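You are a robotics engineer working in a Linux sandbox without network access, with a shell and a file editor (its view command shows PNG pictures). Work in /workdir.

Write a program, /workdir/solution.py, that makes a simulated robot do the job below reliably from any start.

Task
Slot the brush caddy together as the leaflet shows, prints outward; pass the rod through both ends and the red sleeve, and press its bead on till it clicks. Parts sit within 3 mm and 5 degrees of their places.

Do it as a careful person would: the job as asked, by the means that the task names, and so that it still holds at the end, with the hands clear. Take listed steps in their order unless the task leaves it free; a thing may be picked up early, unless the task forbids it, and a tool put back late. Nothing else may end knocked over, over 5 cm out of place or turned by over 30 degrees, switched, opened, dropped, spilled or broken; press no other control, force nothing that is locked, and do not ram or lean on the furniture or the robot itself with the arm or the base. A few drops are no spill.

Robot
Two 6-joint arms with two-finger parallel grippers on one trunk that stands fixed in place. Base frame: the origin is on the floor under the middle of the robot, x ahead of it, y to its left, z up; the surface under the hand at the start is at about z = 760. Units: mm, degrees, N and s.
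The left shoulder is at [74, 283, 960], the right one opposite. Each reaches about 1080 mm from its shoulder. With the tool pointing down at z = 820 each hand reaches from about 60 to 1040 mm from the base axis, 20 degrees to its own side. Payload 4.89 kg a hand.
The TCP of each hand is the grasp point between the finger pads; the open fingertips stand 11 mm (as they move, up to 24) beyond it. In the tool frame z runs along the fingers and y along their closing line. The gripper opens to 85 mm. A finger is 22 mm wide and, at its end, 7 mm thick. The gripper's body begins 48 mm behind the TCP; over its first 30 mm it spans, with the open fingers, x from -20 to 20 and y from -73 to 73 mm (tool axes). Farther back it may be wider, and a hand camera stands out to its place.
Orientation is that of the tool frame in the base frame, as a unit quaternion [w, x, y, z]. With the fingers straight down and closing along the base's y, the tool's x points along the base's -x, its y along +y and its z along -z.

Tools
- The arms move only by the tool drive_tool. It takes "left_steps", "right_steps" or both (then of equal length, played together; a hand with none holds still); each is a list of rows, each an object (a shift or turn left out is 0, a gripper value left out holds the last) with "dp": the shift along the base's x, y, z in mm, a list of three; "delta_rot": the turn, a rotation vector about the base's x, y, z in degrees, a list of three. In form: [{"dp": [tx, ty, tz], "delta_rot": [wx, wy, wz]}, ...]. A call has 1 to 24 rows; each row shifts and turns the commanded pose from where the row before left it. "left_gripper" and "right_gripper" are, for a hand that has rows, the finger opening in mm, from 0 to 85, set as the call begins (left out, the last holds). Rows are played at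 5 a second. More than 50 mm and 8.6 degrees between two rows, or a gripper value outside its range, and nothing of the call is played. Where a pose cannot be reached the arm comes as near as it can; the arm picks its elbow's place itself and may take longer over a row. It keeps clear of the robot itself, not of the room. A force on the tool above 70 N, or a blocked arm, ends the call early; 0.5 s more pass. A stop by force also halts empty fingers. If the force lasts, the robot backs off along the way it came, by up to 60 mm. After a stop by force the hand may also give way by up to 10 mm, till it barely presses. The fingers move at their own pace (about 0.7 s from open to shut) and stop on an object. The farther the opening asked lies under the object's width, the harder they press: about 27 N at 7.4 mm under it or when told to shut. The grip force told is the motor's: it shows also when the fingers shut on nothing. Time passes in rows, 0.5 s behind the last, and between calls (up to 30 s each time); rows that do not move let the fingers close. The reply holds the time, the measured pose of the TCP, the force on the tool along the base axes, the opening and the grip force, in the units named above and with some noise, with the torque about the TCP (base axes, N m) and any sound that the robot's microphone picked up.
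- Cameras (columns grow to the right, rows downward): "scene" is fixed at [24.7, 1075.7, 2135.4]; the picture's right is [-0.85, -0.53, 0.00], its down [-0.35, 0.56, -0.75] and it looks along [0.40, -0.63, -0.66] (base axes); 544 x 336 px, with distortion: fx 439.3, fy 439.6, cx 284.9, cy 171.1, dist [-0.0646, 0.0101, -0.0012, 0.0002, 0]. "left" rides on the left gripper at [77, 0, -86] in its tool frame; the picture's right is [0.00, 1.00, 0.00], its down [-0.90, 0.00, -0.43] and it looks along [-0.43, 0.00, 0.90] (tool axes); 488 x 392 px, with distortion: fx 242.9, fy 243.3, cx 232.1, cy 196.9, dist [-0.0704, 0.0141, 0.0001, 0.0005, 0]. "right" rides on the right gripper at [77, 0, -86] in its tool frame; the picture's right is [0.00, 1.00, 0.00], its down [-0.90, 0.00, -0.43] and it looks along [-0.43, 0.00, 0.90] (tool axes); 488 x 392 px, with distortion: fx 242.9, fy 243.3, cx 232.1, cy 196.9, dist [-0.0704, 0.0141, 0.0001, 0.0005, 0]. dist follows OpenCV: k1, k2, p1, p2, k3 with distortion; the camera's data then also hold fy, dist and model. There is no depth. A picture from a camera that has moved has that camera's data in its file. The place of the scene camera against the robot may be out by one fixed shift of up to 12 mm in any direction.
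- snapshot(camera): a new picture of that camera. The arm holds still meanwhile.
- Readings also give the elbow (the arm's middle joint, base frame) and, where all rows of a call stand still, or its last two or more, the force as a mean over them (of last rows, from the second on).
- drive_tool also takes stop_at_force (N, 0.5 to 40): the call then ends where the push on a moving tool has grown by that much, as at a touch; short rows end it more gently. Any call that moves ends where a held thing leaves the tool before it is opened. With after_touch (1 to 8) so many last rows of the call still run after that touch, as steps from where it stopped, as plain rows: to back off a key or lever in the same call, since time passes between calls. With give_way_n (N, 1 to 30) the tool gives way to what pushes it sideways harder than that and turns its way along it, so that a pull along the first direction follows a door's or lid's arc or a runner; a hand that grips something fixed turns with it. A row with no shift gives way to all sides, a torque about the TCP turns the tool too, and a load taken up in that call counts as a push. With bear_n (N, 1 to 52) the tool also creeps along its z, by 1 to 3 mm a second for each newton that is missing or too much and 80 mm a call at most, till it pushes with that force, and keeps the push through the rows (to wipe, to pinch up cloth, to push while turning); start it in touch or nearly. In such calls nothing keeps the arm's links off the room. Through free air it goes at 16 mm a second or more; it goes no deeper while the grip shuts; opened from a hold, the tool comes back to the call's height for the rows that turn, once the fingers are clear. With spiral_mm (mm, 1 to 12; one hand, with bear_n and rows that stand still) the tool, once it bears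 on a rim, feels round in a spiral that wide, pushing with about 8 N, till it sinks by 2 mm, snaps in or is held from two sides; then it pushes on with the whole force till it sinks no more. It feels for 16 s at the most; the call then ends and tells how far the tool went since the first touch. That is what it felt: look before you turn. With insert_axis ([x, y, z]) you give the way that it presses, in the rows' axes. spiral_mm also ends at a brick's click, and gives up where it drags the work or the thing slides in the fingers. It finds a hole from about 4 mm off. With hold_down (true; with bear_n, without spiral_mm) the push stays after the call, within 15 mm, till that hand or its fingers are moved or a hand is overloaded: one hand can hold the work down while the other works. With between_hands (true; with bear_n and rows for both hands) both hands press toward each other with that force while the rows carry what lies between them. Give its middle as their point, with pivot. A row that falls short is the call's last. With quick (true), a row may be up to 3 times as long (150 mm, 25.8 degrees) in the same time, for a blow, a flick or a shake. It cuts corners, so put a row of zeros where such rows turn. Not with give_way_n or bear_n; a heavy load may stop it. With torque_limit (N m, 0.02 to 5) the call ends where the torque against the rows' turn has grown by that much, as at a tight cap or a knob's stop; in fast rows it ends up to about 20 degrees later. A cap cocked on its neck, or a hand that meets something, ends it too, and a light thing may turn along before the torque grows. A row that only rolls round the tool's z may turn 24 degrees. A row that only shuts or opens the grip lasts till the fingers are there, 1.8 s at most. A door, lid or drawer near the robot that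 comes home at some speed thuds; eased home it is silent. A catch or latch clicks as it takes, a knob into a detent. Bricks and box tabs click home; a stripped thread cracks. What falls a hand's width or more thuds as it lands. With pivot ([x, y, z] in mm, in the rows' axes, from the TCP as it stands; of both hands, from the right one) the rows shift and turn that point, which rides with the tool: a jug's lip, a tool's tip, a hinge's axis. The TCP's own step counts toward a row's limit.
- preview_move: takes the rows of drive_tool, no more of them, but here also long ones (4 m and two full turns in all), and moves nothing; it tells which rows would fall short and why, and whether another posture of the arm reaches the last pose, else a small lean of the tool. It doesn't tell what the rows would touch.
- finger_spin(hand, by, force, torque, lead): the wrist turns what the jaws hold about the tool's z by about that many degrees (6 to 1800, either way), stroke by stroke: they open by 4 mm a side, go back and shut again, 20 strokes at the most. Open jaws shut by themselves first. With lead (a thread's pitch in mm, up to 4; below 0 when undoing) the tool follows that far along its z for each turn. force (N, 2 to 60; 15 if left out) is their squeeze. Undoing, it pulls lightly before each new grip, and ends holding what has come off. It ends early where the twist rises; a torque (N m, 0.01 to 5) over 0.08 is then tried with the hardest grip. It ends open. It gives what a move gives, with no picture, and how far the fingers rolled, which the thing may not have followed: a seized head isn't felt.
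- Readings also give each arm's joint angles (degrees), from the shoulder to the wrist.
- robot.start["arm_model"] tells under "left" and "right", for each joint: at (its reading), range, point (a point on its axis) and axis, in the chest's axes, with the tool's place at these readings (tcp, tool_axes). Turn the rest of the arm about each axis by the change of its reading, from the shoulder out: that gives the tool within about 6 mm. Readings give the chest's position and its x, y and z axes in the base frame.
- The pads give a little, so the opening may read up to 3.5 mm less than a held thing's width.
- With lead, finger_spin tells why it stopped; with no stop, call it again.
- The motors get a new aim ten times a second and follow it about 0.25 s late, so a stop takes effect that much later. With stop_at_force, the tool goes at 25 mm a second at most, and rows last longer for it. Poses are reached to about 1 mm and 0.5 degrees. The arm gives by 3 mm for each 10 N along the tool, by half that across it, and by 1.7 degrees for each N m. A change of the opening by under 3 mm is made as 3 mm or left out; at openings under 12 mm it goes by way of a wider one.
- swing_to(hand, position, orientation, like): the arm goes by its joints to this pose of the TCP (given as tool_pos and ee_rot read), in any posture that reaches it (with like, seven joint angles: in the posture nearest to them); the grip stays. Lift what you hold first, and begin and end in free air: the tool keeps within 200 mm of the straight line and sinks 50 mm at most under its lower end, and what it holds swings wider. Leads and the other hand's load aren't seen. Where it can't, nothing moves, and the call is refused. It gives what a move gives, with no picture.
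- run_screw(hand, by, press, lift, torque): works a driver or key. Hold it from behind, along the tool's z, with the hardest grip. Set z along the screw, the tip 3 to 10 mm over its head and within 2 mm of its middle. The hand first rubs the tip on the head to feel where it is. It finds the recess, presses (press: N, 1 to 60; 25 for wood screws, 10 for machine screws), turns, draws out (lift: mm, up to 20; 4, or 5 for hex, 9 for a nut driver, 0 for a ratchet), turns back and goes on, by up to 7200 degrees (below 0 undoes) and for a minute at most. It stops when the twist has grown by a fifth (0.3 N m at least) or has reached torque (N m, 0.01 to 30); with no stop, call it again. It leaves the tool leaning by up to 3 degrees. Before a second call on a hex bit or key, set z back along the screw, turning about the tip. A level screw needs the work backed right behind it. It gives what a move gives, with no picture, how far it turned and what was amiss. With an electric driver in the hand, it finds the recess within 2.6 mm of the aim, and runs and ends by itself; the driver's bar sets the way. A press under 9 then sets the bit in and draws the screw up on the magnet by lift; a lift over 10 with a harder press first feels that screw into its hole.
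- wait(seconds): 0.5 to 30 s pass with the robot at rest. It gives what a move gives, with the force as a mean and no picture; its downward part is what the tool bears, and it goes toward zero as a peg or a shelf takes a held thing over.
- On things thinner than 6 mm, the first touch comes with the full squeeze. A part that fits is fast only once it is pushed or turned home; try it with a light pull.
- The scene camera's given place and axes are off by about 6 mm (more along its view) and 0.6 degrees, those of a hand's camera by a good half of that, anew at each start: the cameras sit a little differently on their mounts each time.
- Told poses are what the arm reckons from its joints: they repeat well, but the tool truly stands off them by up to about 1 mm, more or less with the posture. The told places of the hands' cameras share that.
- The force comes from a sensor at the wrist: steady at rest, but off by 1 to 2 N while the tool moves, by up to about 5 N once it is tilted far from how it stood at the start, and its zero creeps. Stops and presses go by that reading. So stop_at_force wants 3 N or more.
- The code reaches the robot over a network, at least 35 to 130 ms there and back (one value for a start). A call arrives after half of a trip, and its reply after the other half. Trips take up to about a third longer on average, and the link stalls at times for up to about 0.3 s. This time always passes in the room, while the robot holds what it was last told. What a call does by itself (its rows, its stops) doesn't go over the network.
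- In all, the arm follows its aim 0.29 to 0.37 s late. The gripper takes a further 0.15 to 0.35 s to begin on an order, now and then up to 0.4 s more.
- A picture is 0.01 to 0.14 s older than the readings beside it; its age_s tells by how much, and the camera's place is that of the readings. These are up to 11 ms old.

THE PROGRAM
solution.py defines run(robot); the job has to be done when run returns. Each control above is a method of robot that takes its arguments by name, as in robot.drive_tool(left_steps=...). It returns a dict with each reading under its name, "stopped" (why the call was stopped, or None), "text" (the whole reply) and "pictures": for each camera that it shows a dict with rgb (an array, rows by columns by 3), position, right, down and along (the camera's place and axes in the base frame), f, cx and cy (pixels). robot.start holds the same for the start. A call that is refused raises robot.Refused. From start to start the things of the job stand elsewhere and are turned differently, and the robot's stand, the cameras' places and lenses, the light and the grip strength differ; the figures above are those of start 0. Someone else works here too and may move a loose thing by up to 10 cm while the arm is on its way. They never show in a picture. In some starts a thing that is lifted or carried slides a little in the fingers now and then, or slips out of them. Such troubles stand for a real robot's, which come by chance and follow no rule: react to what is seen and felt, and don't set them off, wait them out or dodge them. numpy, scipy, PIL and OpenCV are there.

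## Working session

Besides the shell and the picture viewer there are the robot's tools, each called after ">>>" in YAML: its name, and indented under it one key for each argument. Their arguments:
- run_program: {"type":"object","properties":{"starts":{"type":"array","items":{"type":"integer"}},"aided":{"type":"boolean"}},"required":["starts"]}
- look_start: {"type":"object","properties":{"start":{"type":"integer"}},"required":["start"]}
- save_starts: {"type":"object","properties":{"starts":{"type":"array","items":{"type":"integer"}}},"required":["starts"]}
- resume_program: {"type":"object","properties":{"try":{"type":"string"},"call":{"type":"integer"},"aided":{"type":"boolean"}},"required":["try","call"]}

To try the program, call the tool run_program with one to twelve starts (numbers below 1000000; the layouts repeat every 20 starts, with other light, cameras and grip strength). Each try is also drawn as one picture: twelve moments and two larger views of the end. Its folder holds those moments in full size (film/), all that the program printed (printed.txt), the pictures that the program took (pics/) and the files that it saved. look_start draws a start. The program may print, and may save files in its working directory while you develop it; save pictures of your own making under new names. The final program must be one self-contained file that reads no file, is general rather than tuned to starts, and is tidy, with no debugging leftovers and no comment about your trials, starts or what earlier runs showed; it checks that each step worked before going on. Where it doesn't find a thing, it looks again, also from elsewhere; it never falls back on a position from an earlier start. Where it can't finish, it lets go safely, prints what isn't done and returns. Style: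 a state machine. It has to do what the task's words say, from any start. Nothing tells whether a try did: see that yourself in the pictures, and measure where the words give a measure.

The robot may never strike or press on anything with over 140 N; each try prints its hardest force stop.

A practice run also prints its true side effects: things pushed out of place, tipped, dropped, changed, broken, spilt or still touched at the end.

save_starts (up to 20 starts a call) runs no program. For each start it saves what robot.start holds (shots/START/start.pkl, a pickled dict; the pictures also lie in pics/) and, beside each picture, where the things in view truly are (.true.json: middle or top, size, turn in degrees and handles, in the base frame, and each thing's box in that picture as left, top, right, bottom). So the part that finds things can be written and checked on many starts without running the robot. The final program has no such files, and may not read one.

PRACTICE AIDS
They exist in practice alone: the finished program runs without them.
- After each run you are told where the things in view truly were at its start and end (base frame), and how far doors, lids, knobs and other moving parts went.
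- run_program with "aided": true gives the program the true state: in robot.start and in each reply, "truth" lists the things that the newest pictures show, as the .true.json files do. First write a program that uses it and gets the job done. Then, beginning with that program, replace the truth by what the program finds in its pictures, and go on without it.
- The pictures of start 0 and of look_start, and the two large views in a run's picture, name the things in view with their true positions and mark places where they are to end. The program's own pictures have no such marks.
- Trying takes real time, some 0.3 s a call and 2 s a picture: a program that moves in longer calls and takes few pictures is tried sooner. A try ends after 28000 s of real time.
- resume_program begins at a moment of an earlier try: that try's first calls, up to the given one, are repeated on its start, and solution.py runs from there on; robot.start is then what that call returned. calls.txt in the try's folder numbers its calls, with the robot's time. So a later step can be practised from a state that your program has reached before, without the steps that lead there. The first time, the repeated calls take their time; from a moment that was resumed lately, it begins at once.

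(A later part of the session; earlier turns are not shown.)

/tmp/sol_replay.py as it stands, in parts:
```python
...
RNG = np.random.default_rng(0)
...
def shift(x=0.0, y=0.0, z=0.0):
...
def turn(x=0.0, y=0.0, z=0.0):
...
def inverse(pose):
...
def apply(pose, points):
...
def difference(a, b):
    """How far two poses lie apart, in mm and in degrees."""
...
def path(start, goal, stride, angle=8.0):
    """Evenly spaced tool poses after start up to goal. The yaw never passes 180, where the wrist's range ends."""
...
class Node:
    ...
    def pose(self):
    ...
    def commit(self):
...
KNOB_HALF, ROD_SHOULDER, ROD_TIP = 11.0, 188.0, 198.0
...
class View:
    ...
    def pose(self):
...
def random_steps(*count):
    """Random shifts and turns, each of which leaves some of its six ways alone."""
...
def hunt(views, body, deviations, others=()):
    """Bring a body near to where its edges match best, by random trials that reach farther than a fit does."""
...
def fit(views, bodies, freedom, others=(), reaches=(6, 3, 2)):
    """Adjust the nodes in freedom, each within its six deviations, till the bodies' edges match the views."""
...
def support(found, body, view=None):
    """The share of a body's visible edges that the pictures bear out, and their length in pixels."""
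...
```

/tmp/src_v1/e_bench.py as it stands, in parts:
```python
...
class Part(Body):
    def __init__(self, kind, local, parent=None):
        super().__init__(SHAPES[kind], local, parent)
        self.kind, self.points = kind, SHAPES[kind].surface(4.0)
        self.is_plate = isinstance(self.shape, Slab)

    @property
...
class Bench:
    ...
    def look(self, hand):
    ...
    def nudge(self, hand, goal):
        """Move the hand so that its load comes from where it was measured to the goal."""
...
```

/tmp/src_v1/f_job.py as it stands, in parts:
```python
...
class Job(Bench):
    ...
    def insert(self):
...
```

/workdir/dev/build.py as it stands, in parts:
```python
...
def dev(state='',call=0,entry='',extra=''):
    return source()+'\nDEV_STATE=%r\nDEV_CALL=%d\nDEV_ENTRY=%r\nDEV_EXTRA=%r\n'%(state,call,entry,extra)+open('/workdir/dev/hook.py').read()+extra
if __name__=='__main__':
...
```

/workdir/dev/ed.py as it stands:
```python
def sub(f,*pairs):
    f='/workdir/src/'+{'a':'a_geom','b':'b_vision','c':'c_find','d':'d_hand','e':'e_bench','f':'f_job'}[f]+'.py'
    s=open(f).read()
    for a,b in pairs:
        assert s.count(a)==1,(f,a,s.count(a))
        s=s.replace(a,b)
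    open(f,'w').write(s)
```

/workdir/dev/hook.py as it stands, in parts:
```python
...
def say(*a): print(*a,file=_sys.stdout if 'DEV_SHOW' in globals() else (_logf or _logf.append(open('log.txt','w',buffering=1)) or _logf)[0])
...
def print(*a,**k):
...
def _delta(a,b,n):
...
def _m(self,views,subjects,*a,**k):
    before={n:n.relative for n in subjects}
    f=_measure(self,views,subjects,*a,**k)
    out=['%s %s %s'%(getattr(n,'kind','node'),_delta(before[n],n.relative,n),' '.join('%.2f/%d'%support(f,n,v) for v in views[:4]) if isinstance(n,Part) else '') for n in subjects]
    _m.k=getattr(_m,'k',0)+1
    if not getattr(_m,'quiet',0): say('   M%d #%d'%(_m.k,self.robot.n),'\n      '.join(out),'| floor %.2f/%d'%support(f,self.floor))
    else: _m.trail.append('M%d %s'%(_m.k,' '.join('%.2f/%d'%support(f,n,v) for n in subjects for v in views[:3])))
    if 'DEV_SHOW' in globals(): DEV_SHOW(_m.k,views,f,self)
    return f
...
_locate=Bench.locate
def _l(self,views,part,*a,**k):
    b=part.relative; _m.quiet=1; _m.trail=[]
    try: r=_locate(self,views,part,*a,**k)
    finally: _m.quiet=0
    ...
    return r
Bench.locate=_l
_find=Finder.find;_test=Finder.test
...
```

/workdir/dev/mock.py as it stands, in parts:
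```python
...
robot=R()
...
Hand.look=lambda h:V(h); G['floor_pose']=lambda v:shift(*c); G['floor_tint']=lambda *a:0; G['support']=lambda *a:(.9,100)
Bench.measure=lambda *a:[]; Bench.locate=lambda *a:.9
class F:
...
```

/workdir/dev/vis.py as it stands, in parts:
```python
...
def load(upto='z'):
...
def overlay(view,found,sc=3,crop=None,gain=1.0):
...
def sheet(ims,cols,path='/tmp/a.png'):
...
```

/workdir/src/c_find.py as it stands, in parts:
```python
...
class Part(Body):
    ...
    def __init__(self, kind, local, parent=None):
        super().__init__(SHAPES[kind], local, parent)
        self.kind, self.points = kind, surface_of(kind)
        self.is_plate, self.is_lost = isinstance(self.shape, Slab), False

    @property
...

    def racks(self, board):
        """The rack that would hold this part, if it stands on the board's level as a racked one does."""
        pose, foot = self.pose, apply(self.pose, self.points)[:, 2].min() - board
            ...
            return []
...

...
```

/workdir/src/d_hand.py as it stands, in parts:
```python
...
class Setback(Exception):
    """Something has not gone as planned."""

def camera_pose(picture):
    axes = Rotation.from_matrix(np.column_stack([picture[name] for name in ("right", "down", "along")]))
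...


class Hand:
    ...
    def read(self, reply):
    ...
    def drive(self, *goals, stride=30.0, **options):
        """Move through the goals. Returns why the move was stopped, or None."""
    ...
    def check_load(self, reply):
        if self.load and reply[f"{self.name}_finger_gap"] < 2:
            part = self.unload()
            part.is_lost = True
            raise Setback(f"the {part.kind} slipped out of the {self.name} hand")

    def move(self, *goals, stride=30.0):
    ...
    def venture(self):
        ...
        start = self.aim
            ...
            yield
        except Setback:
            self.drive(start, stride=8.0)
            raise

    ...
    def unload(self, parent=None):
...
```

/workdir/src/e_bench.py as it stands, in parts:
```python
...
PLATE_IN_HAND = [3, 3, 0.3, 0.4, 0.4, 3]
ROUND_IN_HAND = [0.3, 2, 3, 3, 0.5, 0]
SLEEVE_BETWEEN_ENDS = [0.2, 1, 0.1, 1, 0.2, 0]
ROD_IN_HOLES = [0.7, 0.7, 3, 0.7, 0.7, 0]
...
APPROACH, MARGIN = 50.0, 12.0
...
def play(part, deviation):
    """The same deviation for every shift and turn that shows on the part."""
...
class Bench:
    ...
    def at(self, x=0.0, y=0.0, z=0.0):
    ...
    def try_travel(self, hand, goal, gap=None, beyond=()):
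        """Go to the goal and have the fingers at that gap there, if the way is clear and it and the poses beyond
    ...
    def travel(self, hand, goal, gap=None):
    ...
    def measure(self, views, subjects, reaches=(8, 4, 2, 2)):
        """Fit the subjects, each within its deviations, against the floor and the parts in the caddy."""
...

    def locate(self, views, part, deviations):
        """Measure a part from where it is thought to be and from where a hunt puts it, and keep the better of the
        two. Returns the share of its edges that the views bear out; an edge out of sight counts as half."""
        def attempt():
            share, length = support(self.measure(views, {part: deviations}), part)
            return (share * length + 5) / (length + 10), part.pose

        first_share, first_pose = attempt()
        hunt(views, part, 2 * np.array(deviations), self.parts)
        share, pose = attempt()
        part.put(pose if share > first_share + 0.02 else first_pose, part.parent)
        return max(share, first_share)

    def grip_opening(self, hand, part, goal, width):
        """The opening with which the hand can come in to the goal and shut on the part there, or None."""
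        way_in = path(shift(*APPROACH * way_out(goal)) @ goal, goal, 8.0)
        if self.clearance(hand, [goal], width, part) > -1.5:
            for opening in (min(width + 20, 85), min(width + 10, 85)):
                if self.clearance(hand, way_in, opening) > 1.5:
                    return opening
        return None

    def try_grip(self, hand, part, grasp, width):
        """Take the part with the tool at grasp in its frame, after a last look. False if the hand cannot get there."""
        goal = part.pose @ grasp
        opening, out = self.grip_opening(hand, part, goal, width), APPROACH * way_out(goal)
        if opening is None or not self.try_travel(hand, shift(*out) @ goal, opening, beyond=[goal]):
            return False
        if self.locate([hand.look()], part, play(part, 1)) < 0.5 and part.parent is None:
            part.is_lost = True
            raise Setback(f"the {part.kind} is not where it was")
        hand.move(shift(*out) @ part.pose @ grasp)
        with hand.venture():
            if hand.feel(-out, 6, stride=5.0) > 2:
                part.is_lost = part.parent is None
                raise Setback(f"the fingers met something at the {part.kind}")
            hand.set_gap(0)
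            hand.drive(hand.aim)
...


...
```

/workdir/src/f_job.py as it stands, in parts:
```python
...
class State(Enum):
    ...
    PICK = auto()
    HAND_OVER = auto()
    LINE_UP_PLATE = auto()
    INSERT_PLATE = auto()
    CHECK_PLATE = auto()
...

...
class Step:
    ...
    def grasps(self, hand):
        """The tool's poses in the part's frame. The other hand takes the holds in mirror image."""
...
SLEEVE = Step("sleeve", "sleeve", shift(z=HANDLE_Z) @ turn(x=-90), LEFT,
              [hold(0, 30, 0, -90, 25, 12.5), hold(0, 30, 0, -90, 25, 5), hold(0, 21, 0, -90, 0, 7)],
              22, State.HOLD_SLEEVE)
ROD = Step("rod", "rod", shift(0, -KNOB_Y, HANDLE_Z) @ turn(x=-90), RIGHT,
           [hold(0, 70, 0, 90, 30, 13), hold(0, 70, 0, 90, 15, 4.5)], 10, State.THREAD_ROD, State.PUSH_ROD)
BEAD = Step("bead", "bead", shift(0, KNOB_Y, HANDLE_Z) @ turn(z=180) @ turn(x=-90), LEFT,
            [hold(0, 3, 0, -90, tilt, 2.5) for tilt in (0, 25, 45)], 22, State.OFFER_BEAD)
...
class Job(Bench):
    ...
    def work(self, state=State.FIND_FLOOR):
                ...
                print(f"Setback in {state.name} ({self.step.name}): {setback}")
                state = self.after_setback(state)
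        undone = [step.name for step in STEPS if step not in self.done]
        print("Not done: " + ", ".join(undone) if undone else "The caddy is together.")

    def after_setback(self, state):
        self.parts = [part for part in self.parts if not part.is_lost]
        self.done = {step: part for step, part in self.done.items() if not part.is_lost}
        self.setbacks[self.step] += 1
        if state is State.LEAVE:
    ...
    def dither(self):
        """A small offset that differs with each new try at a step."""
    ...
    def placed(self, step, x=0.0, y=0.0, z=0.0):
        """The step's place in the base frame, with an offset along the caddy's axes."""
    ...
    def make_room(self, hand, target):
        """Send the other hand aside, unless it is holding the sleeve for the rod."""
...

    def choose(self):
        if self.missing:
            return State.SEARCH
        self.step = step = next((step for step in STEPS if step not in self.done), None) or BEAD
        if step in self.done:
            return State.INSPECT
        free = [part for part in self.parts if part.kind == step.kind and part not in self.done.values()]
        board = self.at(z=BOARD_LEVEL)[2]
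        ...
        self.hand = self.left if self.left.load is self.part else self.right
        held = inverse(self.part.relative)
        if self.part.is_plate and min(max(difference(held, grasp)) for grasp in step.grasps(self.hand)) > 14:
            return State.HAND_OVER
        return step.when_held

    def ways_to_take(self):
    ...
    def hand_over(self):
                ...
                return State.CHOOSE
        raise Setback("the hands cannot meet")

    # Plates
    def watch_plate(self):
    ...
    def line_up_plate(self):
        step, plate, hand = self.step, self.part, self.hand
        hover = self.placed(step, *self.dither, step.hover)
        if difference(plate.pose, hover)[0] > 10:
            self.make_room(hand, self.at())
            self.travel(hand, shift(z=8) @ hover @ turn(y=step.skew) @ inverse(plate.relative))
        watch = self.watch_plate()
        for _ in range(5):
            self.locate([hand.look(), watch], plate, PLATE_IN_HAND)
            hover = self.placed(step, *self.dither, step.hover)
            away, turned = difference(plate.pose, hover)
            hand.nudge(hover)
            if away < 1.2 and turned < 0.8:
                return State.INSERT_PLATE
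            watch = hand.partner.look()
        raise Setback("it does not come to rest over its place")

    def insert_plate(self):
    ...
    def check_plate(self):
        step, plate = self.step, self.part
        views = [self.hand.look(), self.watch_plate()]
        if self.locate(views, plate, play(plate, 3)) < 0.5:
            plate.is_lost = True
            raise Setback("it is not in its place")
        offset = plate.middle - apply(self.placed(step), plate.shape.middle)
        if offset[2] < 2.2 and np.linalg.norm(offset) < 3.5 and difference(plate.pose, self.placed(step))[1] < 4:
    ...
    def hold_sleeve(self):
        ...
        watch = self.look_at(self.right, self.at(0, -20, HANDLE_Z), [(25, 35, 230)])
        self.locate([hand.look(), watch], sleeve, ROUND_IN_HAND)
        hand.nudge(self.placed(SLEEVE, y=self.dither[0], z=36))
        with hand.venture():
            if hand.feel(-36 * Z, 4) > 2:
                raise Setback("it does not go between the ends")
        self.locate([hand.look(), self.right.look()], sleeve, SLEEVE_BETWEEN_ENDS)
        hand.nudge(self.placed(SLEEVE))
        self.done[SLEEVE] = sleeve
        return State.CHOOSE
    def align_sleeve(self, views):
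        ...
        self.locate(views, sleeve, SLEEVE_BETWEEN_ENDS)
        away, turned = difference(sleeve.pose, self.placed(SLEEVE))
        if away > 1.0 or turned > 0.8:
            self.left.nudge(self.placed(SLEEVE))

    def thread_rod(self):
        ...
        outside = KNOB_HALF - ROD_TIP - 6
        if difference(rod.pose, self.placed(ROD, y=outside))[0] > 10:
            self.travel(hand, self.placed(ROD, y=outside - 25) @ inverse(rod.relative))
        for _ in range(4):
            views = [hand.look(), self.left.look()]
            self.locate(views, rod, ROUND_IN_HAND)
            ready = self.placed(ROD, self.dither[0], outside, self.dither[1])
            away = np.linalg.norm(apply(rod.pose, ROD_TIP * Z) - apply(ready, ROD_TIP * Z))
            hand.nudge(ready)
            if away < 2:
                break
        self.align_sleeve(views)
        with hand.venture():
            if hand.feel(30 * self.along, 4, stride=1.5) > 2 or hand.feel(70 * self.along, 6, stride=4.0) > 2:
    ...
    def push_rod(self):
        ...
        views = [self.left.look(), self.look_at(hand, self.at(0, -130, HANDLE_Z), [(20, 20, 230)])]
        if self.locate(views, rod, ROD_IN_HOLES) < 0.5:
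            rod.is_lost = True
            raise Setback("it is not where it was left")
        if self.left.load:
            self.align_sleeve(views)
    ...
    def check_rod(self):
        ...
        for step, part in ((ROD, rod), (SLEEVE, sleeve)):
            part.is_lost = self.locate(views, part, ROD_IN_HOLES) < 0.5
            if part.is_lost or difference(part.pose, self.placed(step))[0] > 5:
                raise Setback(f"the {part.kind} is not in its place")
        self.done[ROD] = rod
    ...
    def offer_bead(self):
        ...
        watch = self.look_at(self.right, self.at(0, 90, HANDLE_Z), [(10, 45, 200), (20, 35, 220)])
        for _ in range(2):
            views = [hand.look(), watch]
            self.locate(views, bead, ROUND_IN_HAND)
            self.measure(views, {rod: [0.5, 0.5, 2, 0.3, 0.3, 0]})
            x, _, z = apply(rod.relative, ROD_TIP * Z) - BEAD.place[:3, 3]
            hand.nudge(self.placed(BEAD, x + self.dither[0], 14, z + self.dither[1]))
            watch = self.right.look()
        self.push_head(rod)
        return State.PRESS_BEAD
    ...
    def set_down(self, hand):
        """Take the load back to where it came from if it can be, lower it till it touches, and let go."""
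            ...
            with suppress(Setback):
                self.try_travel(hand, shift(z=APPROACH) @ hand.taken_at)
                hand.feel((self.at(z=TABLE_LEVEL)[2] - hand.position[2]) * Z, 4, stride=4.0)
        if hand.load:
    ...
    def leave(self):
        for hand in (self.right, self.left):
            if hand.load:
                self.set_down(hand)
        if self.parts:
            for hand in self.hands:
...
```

View /tmp/a.png

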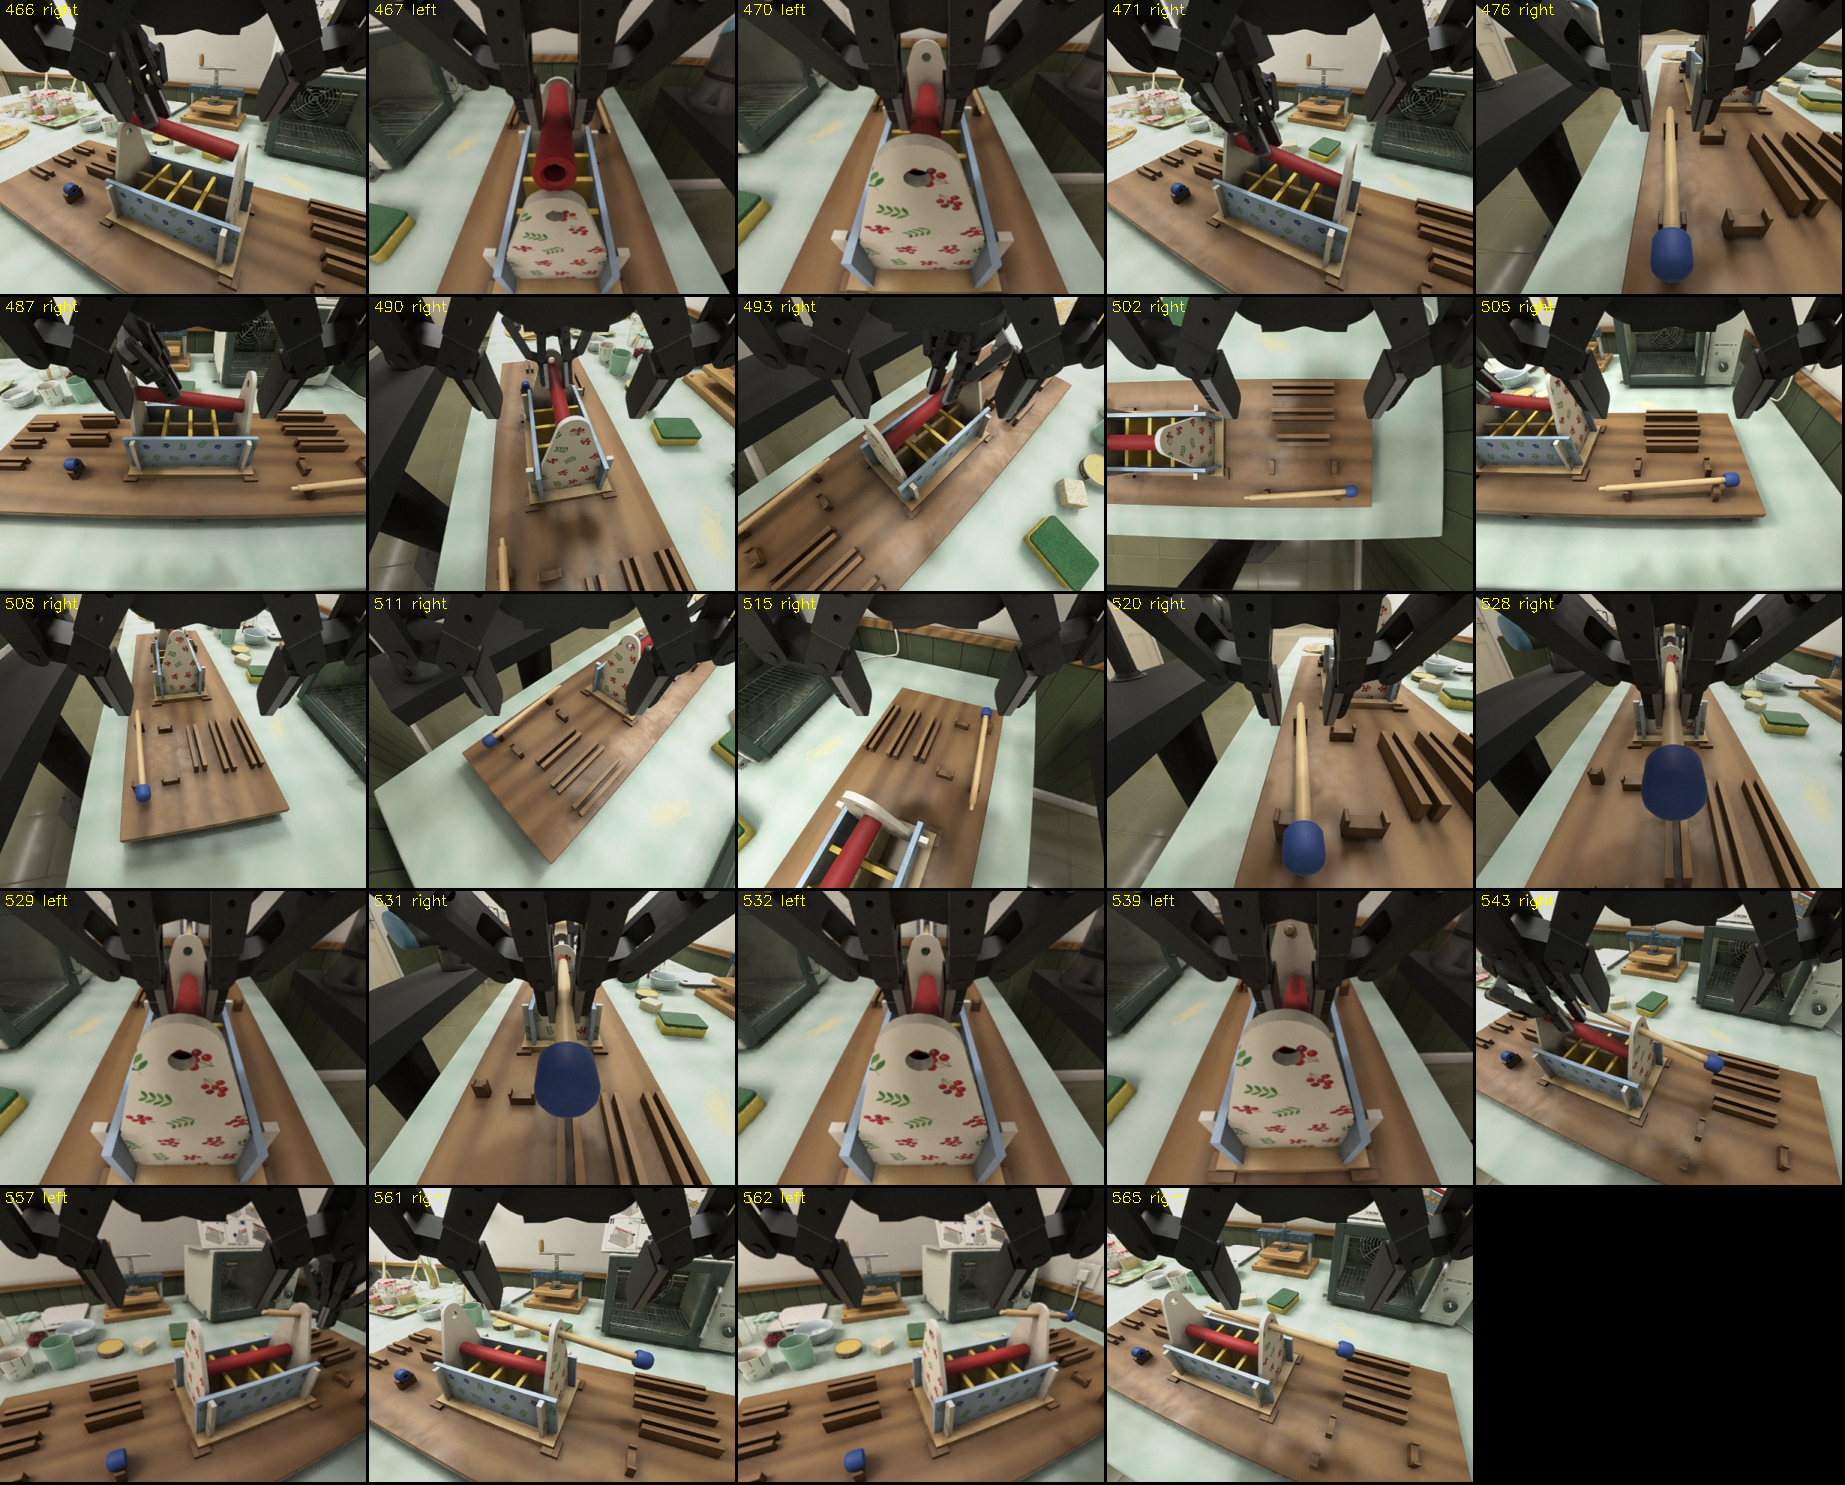

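```bash
cd /workdir; cat > dev/shares.py <<'E'
import sys,glob,re,collections,numpy as np
D=collections.defaultdict(list)
for pat in sys.argv[1:]:
  for f in sorted(glob.glob('/workdir/runs/%s*/log.txt'%pat)):
    st=''
    for l in open(f):
        m=re.match(r'\[(\w+)\]',l)
        if m: st=m.group(1)
        m=re.match(r'\s+L #(\d+) (\w+) d\[(.*?)\] r\[(.*?)\] ([\d.]+)',l)
        if m: D[st,m.group(2)].append((float(m.group(5)),np.abs(np.array(m.group(3).split(),float)).max(),np.abs(np.array(m.group(4).split(),float)).max(),f.split('/')[-2]+'#'+m.group(1)))
for k,v in sorted(D.items()):
    v.sort(); print('%-14s %-7s n=%3d'%(*k,len(v)),'low',' '.join('%.2f'%x[0] for x in v[:4]),'med %.2f'%np.median([x[0] for x in v]),v[0][3],'| d',' '.join('%.1f'%x for x in sorted(x[1] for x in v)[-3:]),'r',' '.join('%.1f'%x for x in sorted(x[2] for x in v)[-3:]))
E
python dev/shares.py 016 017 019
```

```text
check_plate    end     n= 12 low 0.73 0.75 0.76 0.77 med 0.78 017_start1#188 | d 1.0 1.1 1.2 r 0.4 0.4 0.4
check_plate    long    n=  5 low 0.79 0.83 0.84 0.85 med 0.84 016_start0#185 | d 0.4 0.5 0.5 r 0.2 0.3 0.4
check_plate    short   n= 13 low 0.85 0.85 0.85 0.86 med 0.88 016_start0#278 | d 1.1 1.8 1.9 r 1.3 1.4 1.6
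check_plate    side    n= 10 low 0.90 0.92 0.93 0.94 med 0.94 016_start0#215 | d 0.6 0.6 0.7 r 0.4 0.5 0.6
check_rod      rod     n=  4 low 0.53 0.82 0.87 0.87 med 0.84 019_start19#561 | d 1.7 2.5 3.2 r 0.3 0.9 3.4
check_rod      sleeve  n=  3 low 0.94 0.95 0.95 med 0.95 016_start0#412 | d 0.9 1.1 1.1 r 0.2 0.3 0.3
hand_over      end     n=  1 low 0.92 med 0.92 017_start9#336 | d 2.6 r 5.0
hand_over      long    n=  1 low 0.91 med 0.91 017_start9#451 | d 1.6 r 0.4
hand_over      short   n=  1 low 0.91 med 0.91 017_start1#570 | d 0.9 r 0.8
hand_over      side    n=  2 low 0.86 0.95 med 0.91 019_start19#270 | d 0.1 1.6 r 0.7 1.0
hold_sleeve    sleeve  n=  8 low 0.28 0.42 0.79 0.81 med 0.81 019_start19#471 | d 0.7 1.0 5.3 r 1.4 2.8 4.0
line_up_plate  end     n= 25 low 0.73 0.74 0.74 0.74 med 0.79 017_start2#109 | d 1.8 3.8 4.6 r 0.6 0.7 4.3
line_up_plate  long    n= 10 low 0.71 0.71 0.72 0.72 med 0.78 017_start1#309 | d 0.5 0.7 0.7 r 0.5 0.6 0.8
line_up_plate  short   n= 26 low 0.81 0.81 0.82 0.84 med 0.89 017_start1#589 | d 3.1 3.3 3.5 r 1.1 1.6 4.3
line_up_plate  side    n= 20 low 0.89 0.90 0.90 0.90 med 0.92 016_start0#206 | d 1.0 1.5 7.1 r 0.9 1.0 1.5
offer_bead     bead    n=  8 low 0.84 0.84 0.86 0.87 med 0.87 016_start0#432 | d 0.8 1.0 1.3 r 1.7 2.1 2.5
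pick           bead    n=  3 low 0.81 0.86 0.89 med 0.86 016_start0#418 | d 0.5 0.6 0.7 r 0.2 0.2 0.2
pick           end     n= 17 low 0.84 0.85 0.85 0.85 med 0.94 017_start9#198 | d 0.9 0.9 8.1 r 0.5 0.6 2.9
pick           long    n=  8 low 0.91 0.91 0.92 0.93 med 0.93 017_start1#293 | d 0.8 0.9 1.1 r 0.4 0.7 0.9
pick           rod     n=  5 low 0.82 0.83 0.85 0.85 med 0.85 016_start0#366 | d 1.4 1.4 2.2 r 0.2 0.2 0.8
pick           short   n= 16 low 0.87 0.88 0.88 0.89 med 0.93 016_start0#314 | d 1.6 3.3 3.6 r 1.0 1.1 1.9
pick           side    n= 12 low 0.94 0.94 0.94 0.95 med 0.95 016_start0#222 | d 1.7 1.8 1.9 r 1.0 1.2 1.3
pick           sleeve  n=  4 low 0.71 0.72 0.76 0.77 med 0.74 016_start0#345 | d 0.8 0.9 1.0 r 0.2 0.2 0.3
push_rod       rod     n=  8 low 0.44 0.53 0.53 0.53 med 0.55 019_start19#595 | d 1.0 3.4 6.5 r 1.6 2.1 6.3
push_rod       sleeve  n=  4 low 0.49 0.84 0.86 0.90 med 0.85 019_start19#543 | d 0.2 0.5 1.9 r 0.5 0.7 0.9
thread_rod     rod     n= 11 low 0.72 0.73 0.73 0.73 med 0.75 017_start1#666 | d 0.7 0.8 1.7 r 0.5 0.5 1.0
thread_rod     sleeve  n=  4 low 0.34 0.88 0.89 0.89 med 0.89 019_start19#533 | d 0.6 0.9 10.9 r 0.1 0.1 5.7
```

```bash
cd /workdir; cp -r src /tmp/src_c5a; PYTHONPATH=dev python - <<'E'
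from ed import sub
import re
s=open('src/e_bench.py').read()
old=s[s.index('    def locate(self'):s.index('    def grip_opening')]
sub('e',(old,'''    def locate(self, views, part, deviations):
        """Measure a part from where it is thought to be, and hunt about for a pose that matches its edges better.
        An edge out of sight counts as half borne out. A part that cannot be made out is lost."""
        best, best_share, pivot = part.local, 0.0, shift(*part.shape.middle)
        for attempt in range(16):
            if attempt:
                step = min(attempt - 1, 2) * np.multiply(deviations, random_steps())
                part.local = best @ pivot @ shift(*step[:3]) @ turn(*step[3:]) @ inverse(pivot)
                hunt(views, part, 2 * np.array(deviations), self.parts)
            share, length = support(self.measure(views, {part: deviations}), part)
            share = (share * length + 5) / (length + 10)
            if share > best_share + 0.02:
                best, best_share = part.local, share
            if attempt and best_share > 0.68:
                break
        part.local = best
        if best_share < 0.55:
            raise Lost(part, "is not to be seen where it should be")

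    def settle(self, hand, watch, deviations, place):
        """Measure the load, also in the other hand's view, and correct it till it is at that pose in the caddy."""
        for _ in range(5):
            self.locate([hand.look(), watch], hand.load, deviations)
            away = hand.load.distance_from(self.caddy.pose @ place)
            hand.nudge(self.caddy.pose @ place)
            if away < 3:
                return
            watch = hand.partner.look()
        raise Setback(f"the {hand.load.kind} does not come to rest where it should")

'''),
('''        if self.locate([hand.look()], part, play(part, 1)) < 0.5 and part.parent is None:
            part.is_lost = True
            raise Setback(f"the {part.kind} is not where it was")
''','''        self.locate([hand.look()], part, play(part, 1))
'''),
('''                part.is_lost = part.parent is None
                raise Setback(f"the fingers met something at the {part.kind}")
''','''                raise Lost(part, "has something in the fingers' way")
'''),
('''                part.is_lost = part.parent is None
                raise Setback(f"the fingers missed the {part.kind}")
''','''                raise Lost(part, "has not come between the fingers")
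'''))
sub('c',('''        self.is_plate, self.is_lost = isinstance(self.shape, Slab), False
''','''        self.is_plate = isinstance(self.shape, Slab)
'''),
('''    def racks(self, board):
''','''    def distance_from(self, pose):
        """The farthest that any point of the part would have to go to get to that pose."""
        return np.linalg.norm(apply(pose, self.points) - apply(self.pose, self.points), axis=1).max()

    def racks(self, board):
'''))
sub('d',('''def camera_pose(picture):''','''class Lost(Setback):
    """What is known of a part's place no longer holds: it has to be found anew."""

    def __init__(self, part, reason):
        super().__init__(f"the {part.kind} {reason}")
        self.part = part


def camera_pose(picture):'''),
('''            part = self.unload()
            part.is_lost = True
            raise Setback(f"the {part.kind} slipped out of the {self.name} hand")
''','''            raise Lost(self.unload(), f"slipped out of the {self.name} hand")
'''),
('''        except Setback:
            self.drive(start, stride=8.0)''','''        except Setback:
            self.drive(start, stride=8.0)'''))
sub('f',('''    HAND_OVER = auto()
''','''    HAND_OVER = auto()
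    PUT_BACK = auto()
'''),
('''                state = self.after_setback(state)
''','''                state = self.after_setback(state, setback)
'''),
('''    def after_setback(self, state):
        self.parts = [part for part in self.parts if not part.is_lost]
        self.done = {step: part for step, part in self.done.items() if not part.is_lost}
''','''    def after_setback(self, state, setback):
        if isinstance(setback, Lost):
            self.parts = [part for part in self.parts if part is not setback.part]
            self.done = {step: part for step, part in self.done.items() if part is not setback.part}
'''),
('''    def choose(self):
        if self.missing:
''','''    def choose(self):
        for hand in self.hands:
            if hand.load and hand.load not in self.parts:
                self.hand = hand
                return State.PUT_BACK
        if self.missing:
'''),
('''        held = inverse(self.part.relative)
        if self.part.is_plate and min(max(difference(held, grasp)) for grasp in step.grasps(self.hand)) > 14:
            return State.HAND_OVER
        return step.when_held
''','''        if min(max(difference(inverse(self.part.relative), grasp)) for grasp in step.grasps(self.hand)) < 14:
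            return step.when_held
        if self.part.is_plate:
            return State.HAND_OVER
        raise Lost(self.part, "has slid too far in the fingers")
'''),
('''        part.is_lost = True
        raise Setback(f"there is no way to take the {part.kind}")
''','''        raise Lost(part, "lies where the fingers cannot get at it")
'''),
('''        raise Setback("the hands cannot meet")
''','''        raise Lost(plate, "cannot be passed on")

    def put_back(self):
        self.set_down(self.hand)
        return State.CHOOSE
'''),
('''        hover = self.placed(step, *self.dither, step.hover)
        if difference(plate.pose, hover)[0] > 10:
            self.make_room(hand, self.at())
            self.travel(hand, shift(z=8) @ hover @ turn(y=step.skew) @ inverse(plate.relative))
        watch = self.watch_plate()
        for _ in range(5):
            self.locate([hand.look(), watch], plate, PLATE_IN_HAND)
            hover = self.placed(step, *self.dither, step.hover)
            away, turned = difference(plate.pose, hover)
            hand.nudge(hover)
            if away < 1.2 and turned < 0.8:
                return State.INSERT_PLATE
            watch = hand.partner.look()
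        raise Setback("it does not come to rest over its place")
''','''        if plate.distance_from(self.placed(step, z=step.hover)) > 10:
            self.make_room(hand, self.at())
            self.travel(hand, self.placed(step, z=step.hover + 8) @ turn(y=step.skew) @ inverse(plate.relative))
        self.settle(hand, self.watch_plate(), PLATE_IN_HAND, shift(*self.dither, step.hover) @ step.place)
        return State.INSERT_PLATE
'''),
('''        views = [self.hand.look(), self.watch_plate()]
        if self.locate(views, plate, play(plate, 3)) < 0.5:
            plate.is_lost = True
            raise Setback("it is not in its place")
''','''        self.locate([self.hand.look(), self.watch_plate()], plate, play(plate, 3))
'''),
('''        self.locate([hand.look(), watch], sleeve, ROUND_IN_HAND)
        hand.nudge(self.placed(SLEEVE, y=self.dither[0], z=36))
''','''        self.settle(hand, watch, ROUND_IN_HAND, shift(y=self.dither[0], z=36) @ SLEEVE.place)
'''),
('''        self.locate([hand.look(), self.right.look()], sleeve, SLEEVE_BETWEEN_ENDS)
        hand.nudge(self.placed(SLEEVE))
''','''        self.settle(hand, self.right.look(), SLEEVE_BETWEEN_ENDS, SLEEVE.place)
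'''),
('''        away, turned = difference(sleeve.pose, self.placed(SLEEVE))
        if away > 1.0 or turned > 0.8:
''','''        if sleeve.distance_from(self.placed(SLEEVE)) > 1.5:
'''),
('''        if difference(rod.pose, self.placed(ROD, y=outside))[0] > 10:
            self.travel(hand, self.placed(ROD, y=outside - 25) @ inverse(rod.relative))
        for _ in range(4):
            views = [hand.look(), self.left.look()]
            self.locate(views, rod, ROUND_IN_HAND)
            ready = self.placed(ROD, self.dither[0], outside, self.dither[1])
            away = np.linalg.norm(apply(rod.pose, ROD_TIP * Z) - apply(ready, ROD_TIP * Z))
            hand.nudge(ready)
            if away < 2:
                break
        self.align_sleeve(views)
''','''        if rod.distance_from(self.placed(ROD, y=outside)) > 10:
            self.travel(hand, self.placed(ROD, y=outside - 25) @ inverse(rod.relative))
        self.align_sleeve([hand.look(), self.left.look()])
        self.settle(hand, self.left.look(), ROUND_IN_HAND, shift(self.dither[0], outside, self.dither[1]) @ ROD.place)
'''),
('''        if self.locate(views, rod, ROD_IN_HOLES) < 0.5:
            rod.is_lost = True
            raise Setback("it is not where it was left")
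''','''        self.locate(views, rod, ROD_IN_HOLES)
        if difference(rod.pose, self.placed(ROD))[1] > 5:
            raise Setback("it hangs askew")
'''),
('''            part.is_lost = self.locate(views, part, ROD_IN_HOLES) < 0.5
            if part.is_lost or difference(part.pose, self.placed(step))[0] > 5:
''','''            self.locate(views, part, ROD_IN_HOLES)
            if difference(part.pose, self.placed(step))[0] > 5:
'''),
('''        for _ in range(2):
            views = [hand.look(), watch]
            self.locate(views, bead, ROUND_IN_HAND)
            self.measure(views, {rod: [0.5, 0.5, 2, 0.3, 0.3, 0]})
            x, _, z = apply(rod.relative, ROD_TIP * Z) - BEAD.place[:3, 3]
            hand.nudge(self.placed(BEAD, x + self.dither[0], 14, z + self.dither[1]))
            watch = self.right.look()
''','''        self.measure([hand.look(), watch], {rod: [0.5, 0.5, 2, 0.3, 0.3, 0]})
        x, _, z = apply(rod.relative, ROD_TIP * Z) - BEAD.place[:3, 3]
        self.settle(hand, watch, ROUND_IN_HAND, shift(x + self.dither[0], 14, z + self.dither[1]) @ BEAD.place)
'''),
('''                self.try_travel(hand, shift(z=APPROACH) @ hand.taken_at)
''','''                self.make_room(hand, hand.taken_at[:3, 3])
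                self.try_travel(hand, shift(z=APPROACH) @ hand.taken_at)
'''),
('''        for hand in (self.right, self.left):
            if hand.load:
                self.set_down(hand)
''','''        for hand in (self.right, self.left):
            if hand.load:
                self.set_down(hand)
'''))
E
grep -n "is_lost" src/*.py; sed -n '/def make_room/,/^$/p;/def set_down/,$p' src/f_job.py
```

```text
    def make_room(self, hand, target):
        """Send the other hand aside, unless it is holding the sleeve for the rod."""
        if hand.partner.load not in self.done.values():
            self.park(hand.partner, far=any(hand.side * (p - self.at())[1] < -100 for p in (target, hand.position)))

    def set_down(self, hand):
        """Take the load back to where it came from if it can be, lower it till it touches, and let go."""
        on_rod = hand.load.kind == "sleeve" and any(p.kind == "rod" and p.parent is self.caddy for p in self.parts)
        if not on_rod:
            with suppress(Setback):
                self.make_room(hand, hand.taken_at[:3, 3])
                self.try_travel(hand, shift(z=APPROACH) @ hand.taken_at)
                hand.feel((self.at(z=TABLE_LEVEL)[2] - hand.position[2]) * Z, 4, stride=4.0)
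        if hand.load:
            hand.unload()
            hand.loosen()
            hand.move_by(APPROACH * way_out(hand.aim))

    def leave(self):
        for hand in (self.right, self.left):
            if hand.load:
                self.set_down(hand)
        if self.parts:
            for hand in self.hands:
                self.park(hand)
        return State.END


def run(robot):
    Job(robot).work()
```

```bash
cd /workdir; sed -i 's/Bench.locate=lambda \*a:.9/Bench.locate=lambda *a:None/' dev/mock.py; python - <<'E'
s=open('/workdir/dev/hook.py').read()
a=s.index('    try: r=_locate'); b=s.index('Bench.locate=_l')
s=s[:a]+'''    try: _locate(self,views,part,*a,**k)
    finally:
        _m.quiet=0; t=_m.trail
        say('   L #%d %s %s %.2f  (%s)'%(self.robot.n,part.kind,_delta(b,part.relative,part),max(_m.best),' | '.join(t if len(t)<5 else t[:2]+['..%d..'%len(t)]+t[-1:])))
'''+s[b:]
s=s.replace("_m.quiet=1; _m.trail=[]","_m.quiet=1; _m.trail=[]; _m.best=[0]")
s=s.replace("    else: _m.trail.append(","    else: sh,ln=support(f,list(subjects)[0]); _m.best.append((sh*ln+5)/(ln+10)); _m.trail.append(")
open('/workdir/dev/hook.py','w').write(s)
E
OMP_NUM_THREADS=1 python dev/mock.py 520 -30 VERB=0 | tail -3; head -3 runs/019_start19/calls.txt; tail -2 runs/019_start19/calls.txt; OMP_NUM_THREADS=1 python dev/replay.py 019_start19 from=460 stop=30 show= | cut -c1-220
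```

```text
     no view right (10, 40, 250) 0
     no view right (10, 40, 300) 16
The caddy is together.
1 1.5 s drive_tool
2 4.5 s drive_tool
3 4.6 s snapshot
598 933.4 s preview_move
599 935.7 s drive_tool
[hold_sleeve] sleeve #460 t=0 cpu=1
   feel #463 left [-0. -0. -9.] 10N left -0.1 F[0.8 0.8 2. ]
   L #467 sleeve d[ 3.2 -6.5 15.1] r[ 1.4 -0.7  0. ] 0.54  (M1 0.23/382 0.44/263 | M2 0.24/382 0.67/256 | ..16.. | M16 0.31/351 0.56/236)
Setback in HOLD_SLEEVE (sleeve): the sleeve is not to be seen where it should be
[put_back] sleeve #467 t=719 cpu=15
replay diverges at 468 preview_move
END #468 t=719 cpu=16
```

```bash
cd /workdir; cat > /tmp/post.py <<'E'
import sys; sys.path.insert(0,'/workdir/dev'); import vis
views,found,job=last; sl=job.left.load; nom=inverse(SLEEVE.grasps(job.left)[0]); res=[]
for y in (-5,5,12,20):
  for z in (-8,0,8):
    for r in (-12,-6,0,6,12):
      sl.local=nom@shift(0,y,z)@turn(x=r)
      f=fit(views,[sl],{sl:[1,3,3,3,1,0]},[p for p in job.parts if p is not sl],(8,4,2)); sl.commit()
      res.append((support(f,sl)[0],_delta(nom,sl.local,sl),[round(support(f,sl,v)[0],2) for v in views],sl.local))
res.sort(key=lambda r:-r[0])
for r in res[:8]: print(r[:3])
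sl.local=res[0][3]; f=fit(views,[sl],{sl:[1,3,3,3,1,0]},[p for p in job.parts if p is not sl],(2,))
vis.sheet([vis.overlay(v,f,sc=3,crop=25) for v in views],2)
E
OMP_NUM_THREADS=1 python dev/replay.py 019_start19 from=460 stop=1 post=/tmp/post.py | cut -c1-220
```

```text
[hold_sleeve] sleeve #460 t=0 cpu=1
   feel #463 left [-0. -0. -9.] 10N left -0.1 F[0.8 0.8 2. ]
   L #467 sleeve d[ 0.   0.1 -0.1] r[-1.3  0.8 -0. ] 0.32  (M1 0.23/382 0.44/263)
END #467 t=719 cpu=4
(np.float64(0.7647143849574017), 'd[-0.1 19.9  0.8] r[ 8.4 -0.  -0. ]', [np.float64(0.65), np.float64(0.92)])
(np.float64(0.7594306760083525), 'd[-0.1 19.8  1.1] r[ 8.5 -0.1 -0. ]', [np.float64(0.64), np.float64(0.93)])
(np.float64(0.6556876538144076), 'd[-0.1 20.9 -7. ] r[8.4 0.1 0. ]', [np.float64(0.43), np.float64(0.93)])
(np.float64(0.6295854030833942), 'd[ -0.1  21.7 -11.8] r[ 8.4 -0.  -0. ]', [np.float64(0.38), np.float64(0.85)])
(np.float64(0.627800405283106), 'd[-0.1 20.3 -3.1] r[ 8.6 -0.  -0. ]', [np.float64(0.4), np.float64(0.93)])
(np.float64(0.5704609387722468), 'd[-0.2 18.2 12.2] r[8.2 0.1 0. ]', [np.float64(0.4), np.float64(0.86)])
(np.float64(0.44372422496020303), 'd[ 0.3 17.   4.8] r[10.4  0.3  0. ]', [np.float64(0.41), np.float64(0.5)])
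(np.float64(0.41311090716807575), 'd[ 1.2 -5.6  8.3] r[-0.6 -0.2 -0. ]', [np.float64(0.27), np.float64(0.62)])
```

View /tmp/a.png

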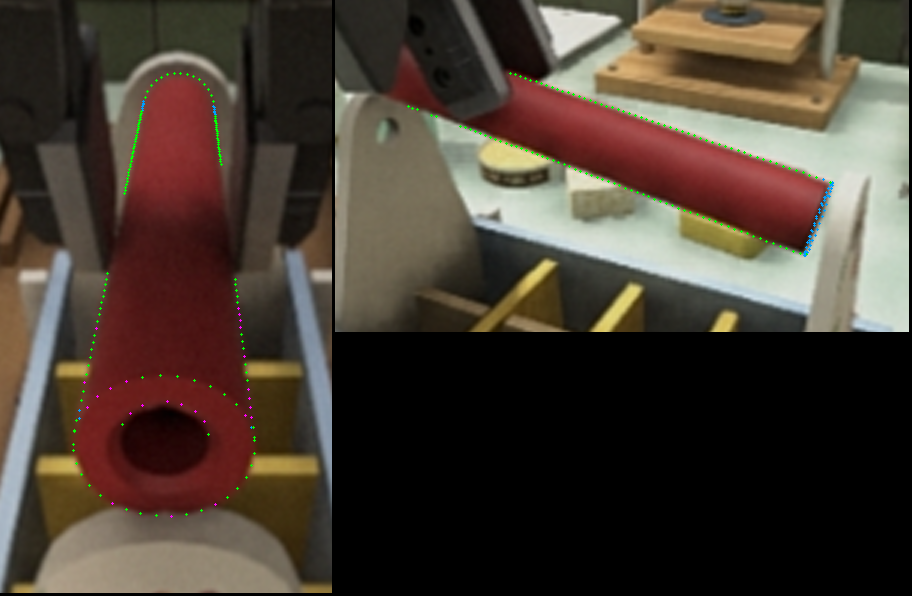

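```bash
cd /workdir; PYTHONPATH=dev python - <<'E'
from ed import sub
sub('e',('''        best, best_share, pivot = part.local, 0.0, shift(*part.shape.middle)
        for attempt in range(16):
            if attempt:
                step = min(attempt - 1, 2) * np.multiply(deviations, random_steps())
                part.local = best @ pivot @ shift(*step[:3]) @ turn(*step[3:]) @ inverse(pivot)
''','''        start, best, best_share = part.local, part.local, 0.0
        for attempt in range(16):
            if attempt:
                step = min(attempt - 1, 3) * np.multiply(deviations, RNG.normal(size=6))
                part.local = (best if attempt % 2 else start) @ shift(*step[:3]) @ turn(*step[3:])
'''),
('best_share < 0.55','best_share < 0.6'))
E
OMP_NUM_THREADS=1 python dev/replay.py 019_start19 from=460 stop=30 show= | cut -c1-220; EXTRA=dev/x_drop.py python dev/build.py dev 019_start19 460
```

```text
[hold_sleeve] sleeve #460 t=0 cpu=1
   feel #463 left [-0. -0. -9.] 10N left -0.1 F[0.8 0.8 2. ]
   L #467 sleeve d[-0.6 20.4 -5.8] r[8.9 0.  0.2] 0.64  (M1 0.23/382 0.44/263 | M2 0.31/405 0.60/265 | ..16.. | M16 0.40/287 0.86/319)
Setback in HOLD_SLEEVE (sleeve): the left hand did not get there: out of reach
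[hold_sleeve] sleeve #468 t=722 cpu=16
replay diverges at 469 preview_move
END #469 t=722 cpu=16
1901 lines
```

>>> resume_program:
  try: "019_start19"
  call: 460

```text
start 19: the program ran to its end; ended at 1363 s after 432 calls; force stops 0; side effects: none; picture: runs/020_start19/film.png
truly, at the start (base frame, mm): berry end panel middle [600.0, 125.0, 878.0], turned -90.0 degrees; berry end panel middle [540.0, 125.0, 878.0], turned -90.0 degrees; long divider middle [525.0, -340.0, 833.0], turned -90.0 degrees; flower side panel middle [625.0, -340.0, 832.0], turned -90.0 degrees; flower side panel middle [575.0, -340.0, 832.0], turned -90.0 degrees; short divider middle [590.0, 260.0, 828.0], turned -90.0 degrees; short divider middle [535.0, 260.0, 828.0], turned -90.0 degrees; short divider middle [480.0, 260.0, 828.0], turned -90.0 degrees; handle sleeve middle [472.0, -340.0, 825.0], turned 5.0 degrees; handle rod middle [419.0, -336.0, 827.0], turned -180.0 degrees; handle bead middle [465.0, 122.0, 825.0], turned 91.0 degrees; drying box door middle [851.0, -326.0, 887.0], turned to 0.0 degrees (shut 0.0, open 110.0); drying box knob middle [844.0, -504.0, 840.0], turned to -35.0 degrees (shut -35.0, open 35.0); leaflet middle [980.0, -365.0, 1133.0], turned -90.0 degrees; drying box plug middle [770.0, -698.0, 920.0], turned -180.0 degrees; caddy floor middle [520.0, -80.0, 806.0], turned -90.0 degrees
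truly, at the end (base frame, mm): berry end panel middle [520.0, -164.0, 879.0], turned 0.0 degrees; berry end panel middle [520.0, 5.0, 879.0], turned 180.0 degrees; long divider middle [520.0, -80.0, 834.0], turned -90.0 degrees; flower side panel middle [565.0, -80.0, 844.0], turned 90.0 degrees; flower side panel middle [475.0, -80.0, 844.0], turned -90.0 degrees; short divider middle [520.0, -121.0, 840.0], turned 0.0 degrees; short divider middle [520.0, -79.0, 840.0], turned 0.0 degrees; short divider middle [520.0, -38.0, 840.0], turned 0.0 degrees; handle sleeve middle [520.0, -79.0, 938.0], turned 126.0 degrees; handle rod middle [520.0, -87.0, 939.0], turned 180.0 degrees; handle bead middle [508.0, 104.0, 811.0], turned -1.0 degrees; caddy floor middle [520.0, -80.0, 806.0], turned -90.0 degrees; drying box door middle [851.0, -326.0, 887.0], turned to 0.0 degrees (shut 0.0, open 110.0); mixing cup middle [782.0, 258.0, 795.0], turned -90.0 degrees; caddy work board middle [520.0, -80.0, 793.0], turned -90.0 degrees; paint cup middle [770.0, 350.0, 790.0], turned -90.0 degrees
truly, parts that move: drying box door turns from 0 (shut) to 110 (open) degrees: 0 at the start, 0 to 0 on the way, 0 at the end; drying box knob turns from -35 (shut) to 35 (open) degrees: -35 at the start, -35 to -35 on the way, -35 at the end
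DROP rod [ -77. -247.   72.] #486
Setback in THREAD_ROD (rod): the rod slipped out of the right hand
DROP bead [-14. 145. 109.] #579
Setback in OFFER_BEAD (bead): the bead slipped out of the left hand
Setback in PICK (bead): the bead has something in the fingers' way
Setback in PICK (bead): the bead lies where the fingers cannot get at it
Setback in PICK (bead): the bead has something in the fingers' way
Setback in PICK (bead): the bead lies where the fingers cannot get at it
Setback in PICK (bead): the bead lies where the fingers cannot get at it
Not done: bead
END #892 t=1361 cpu=97
```

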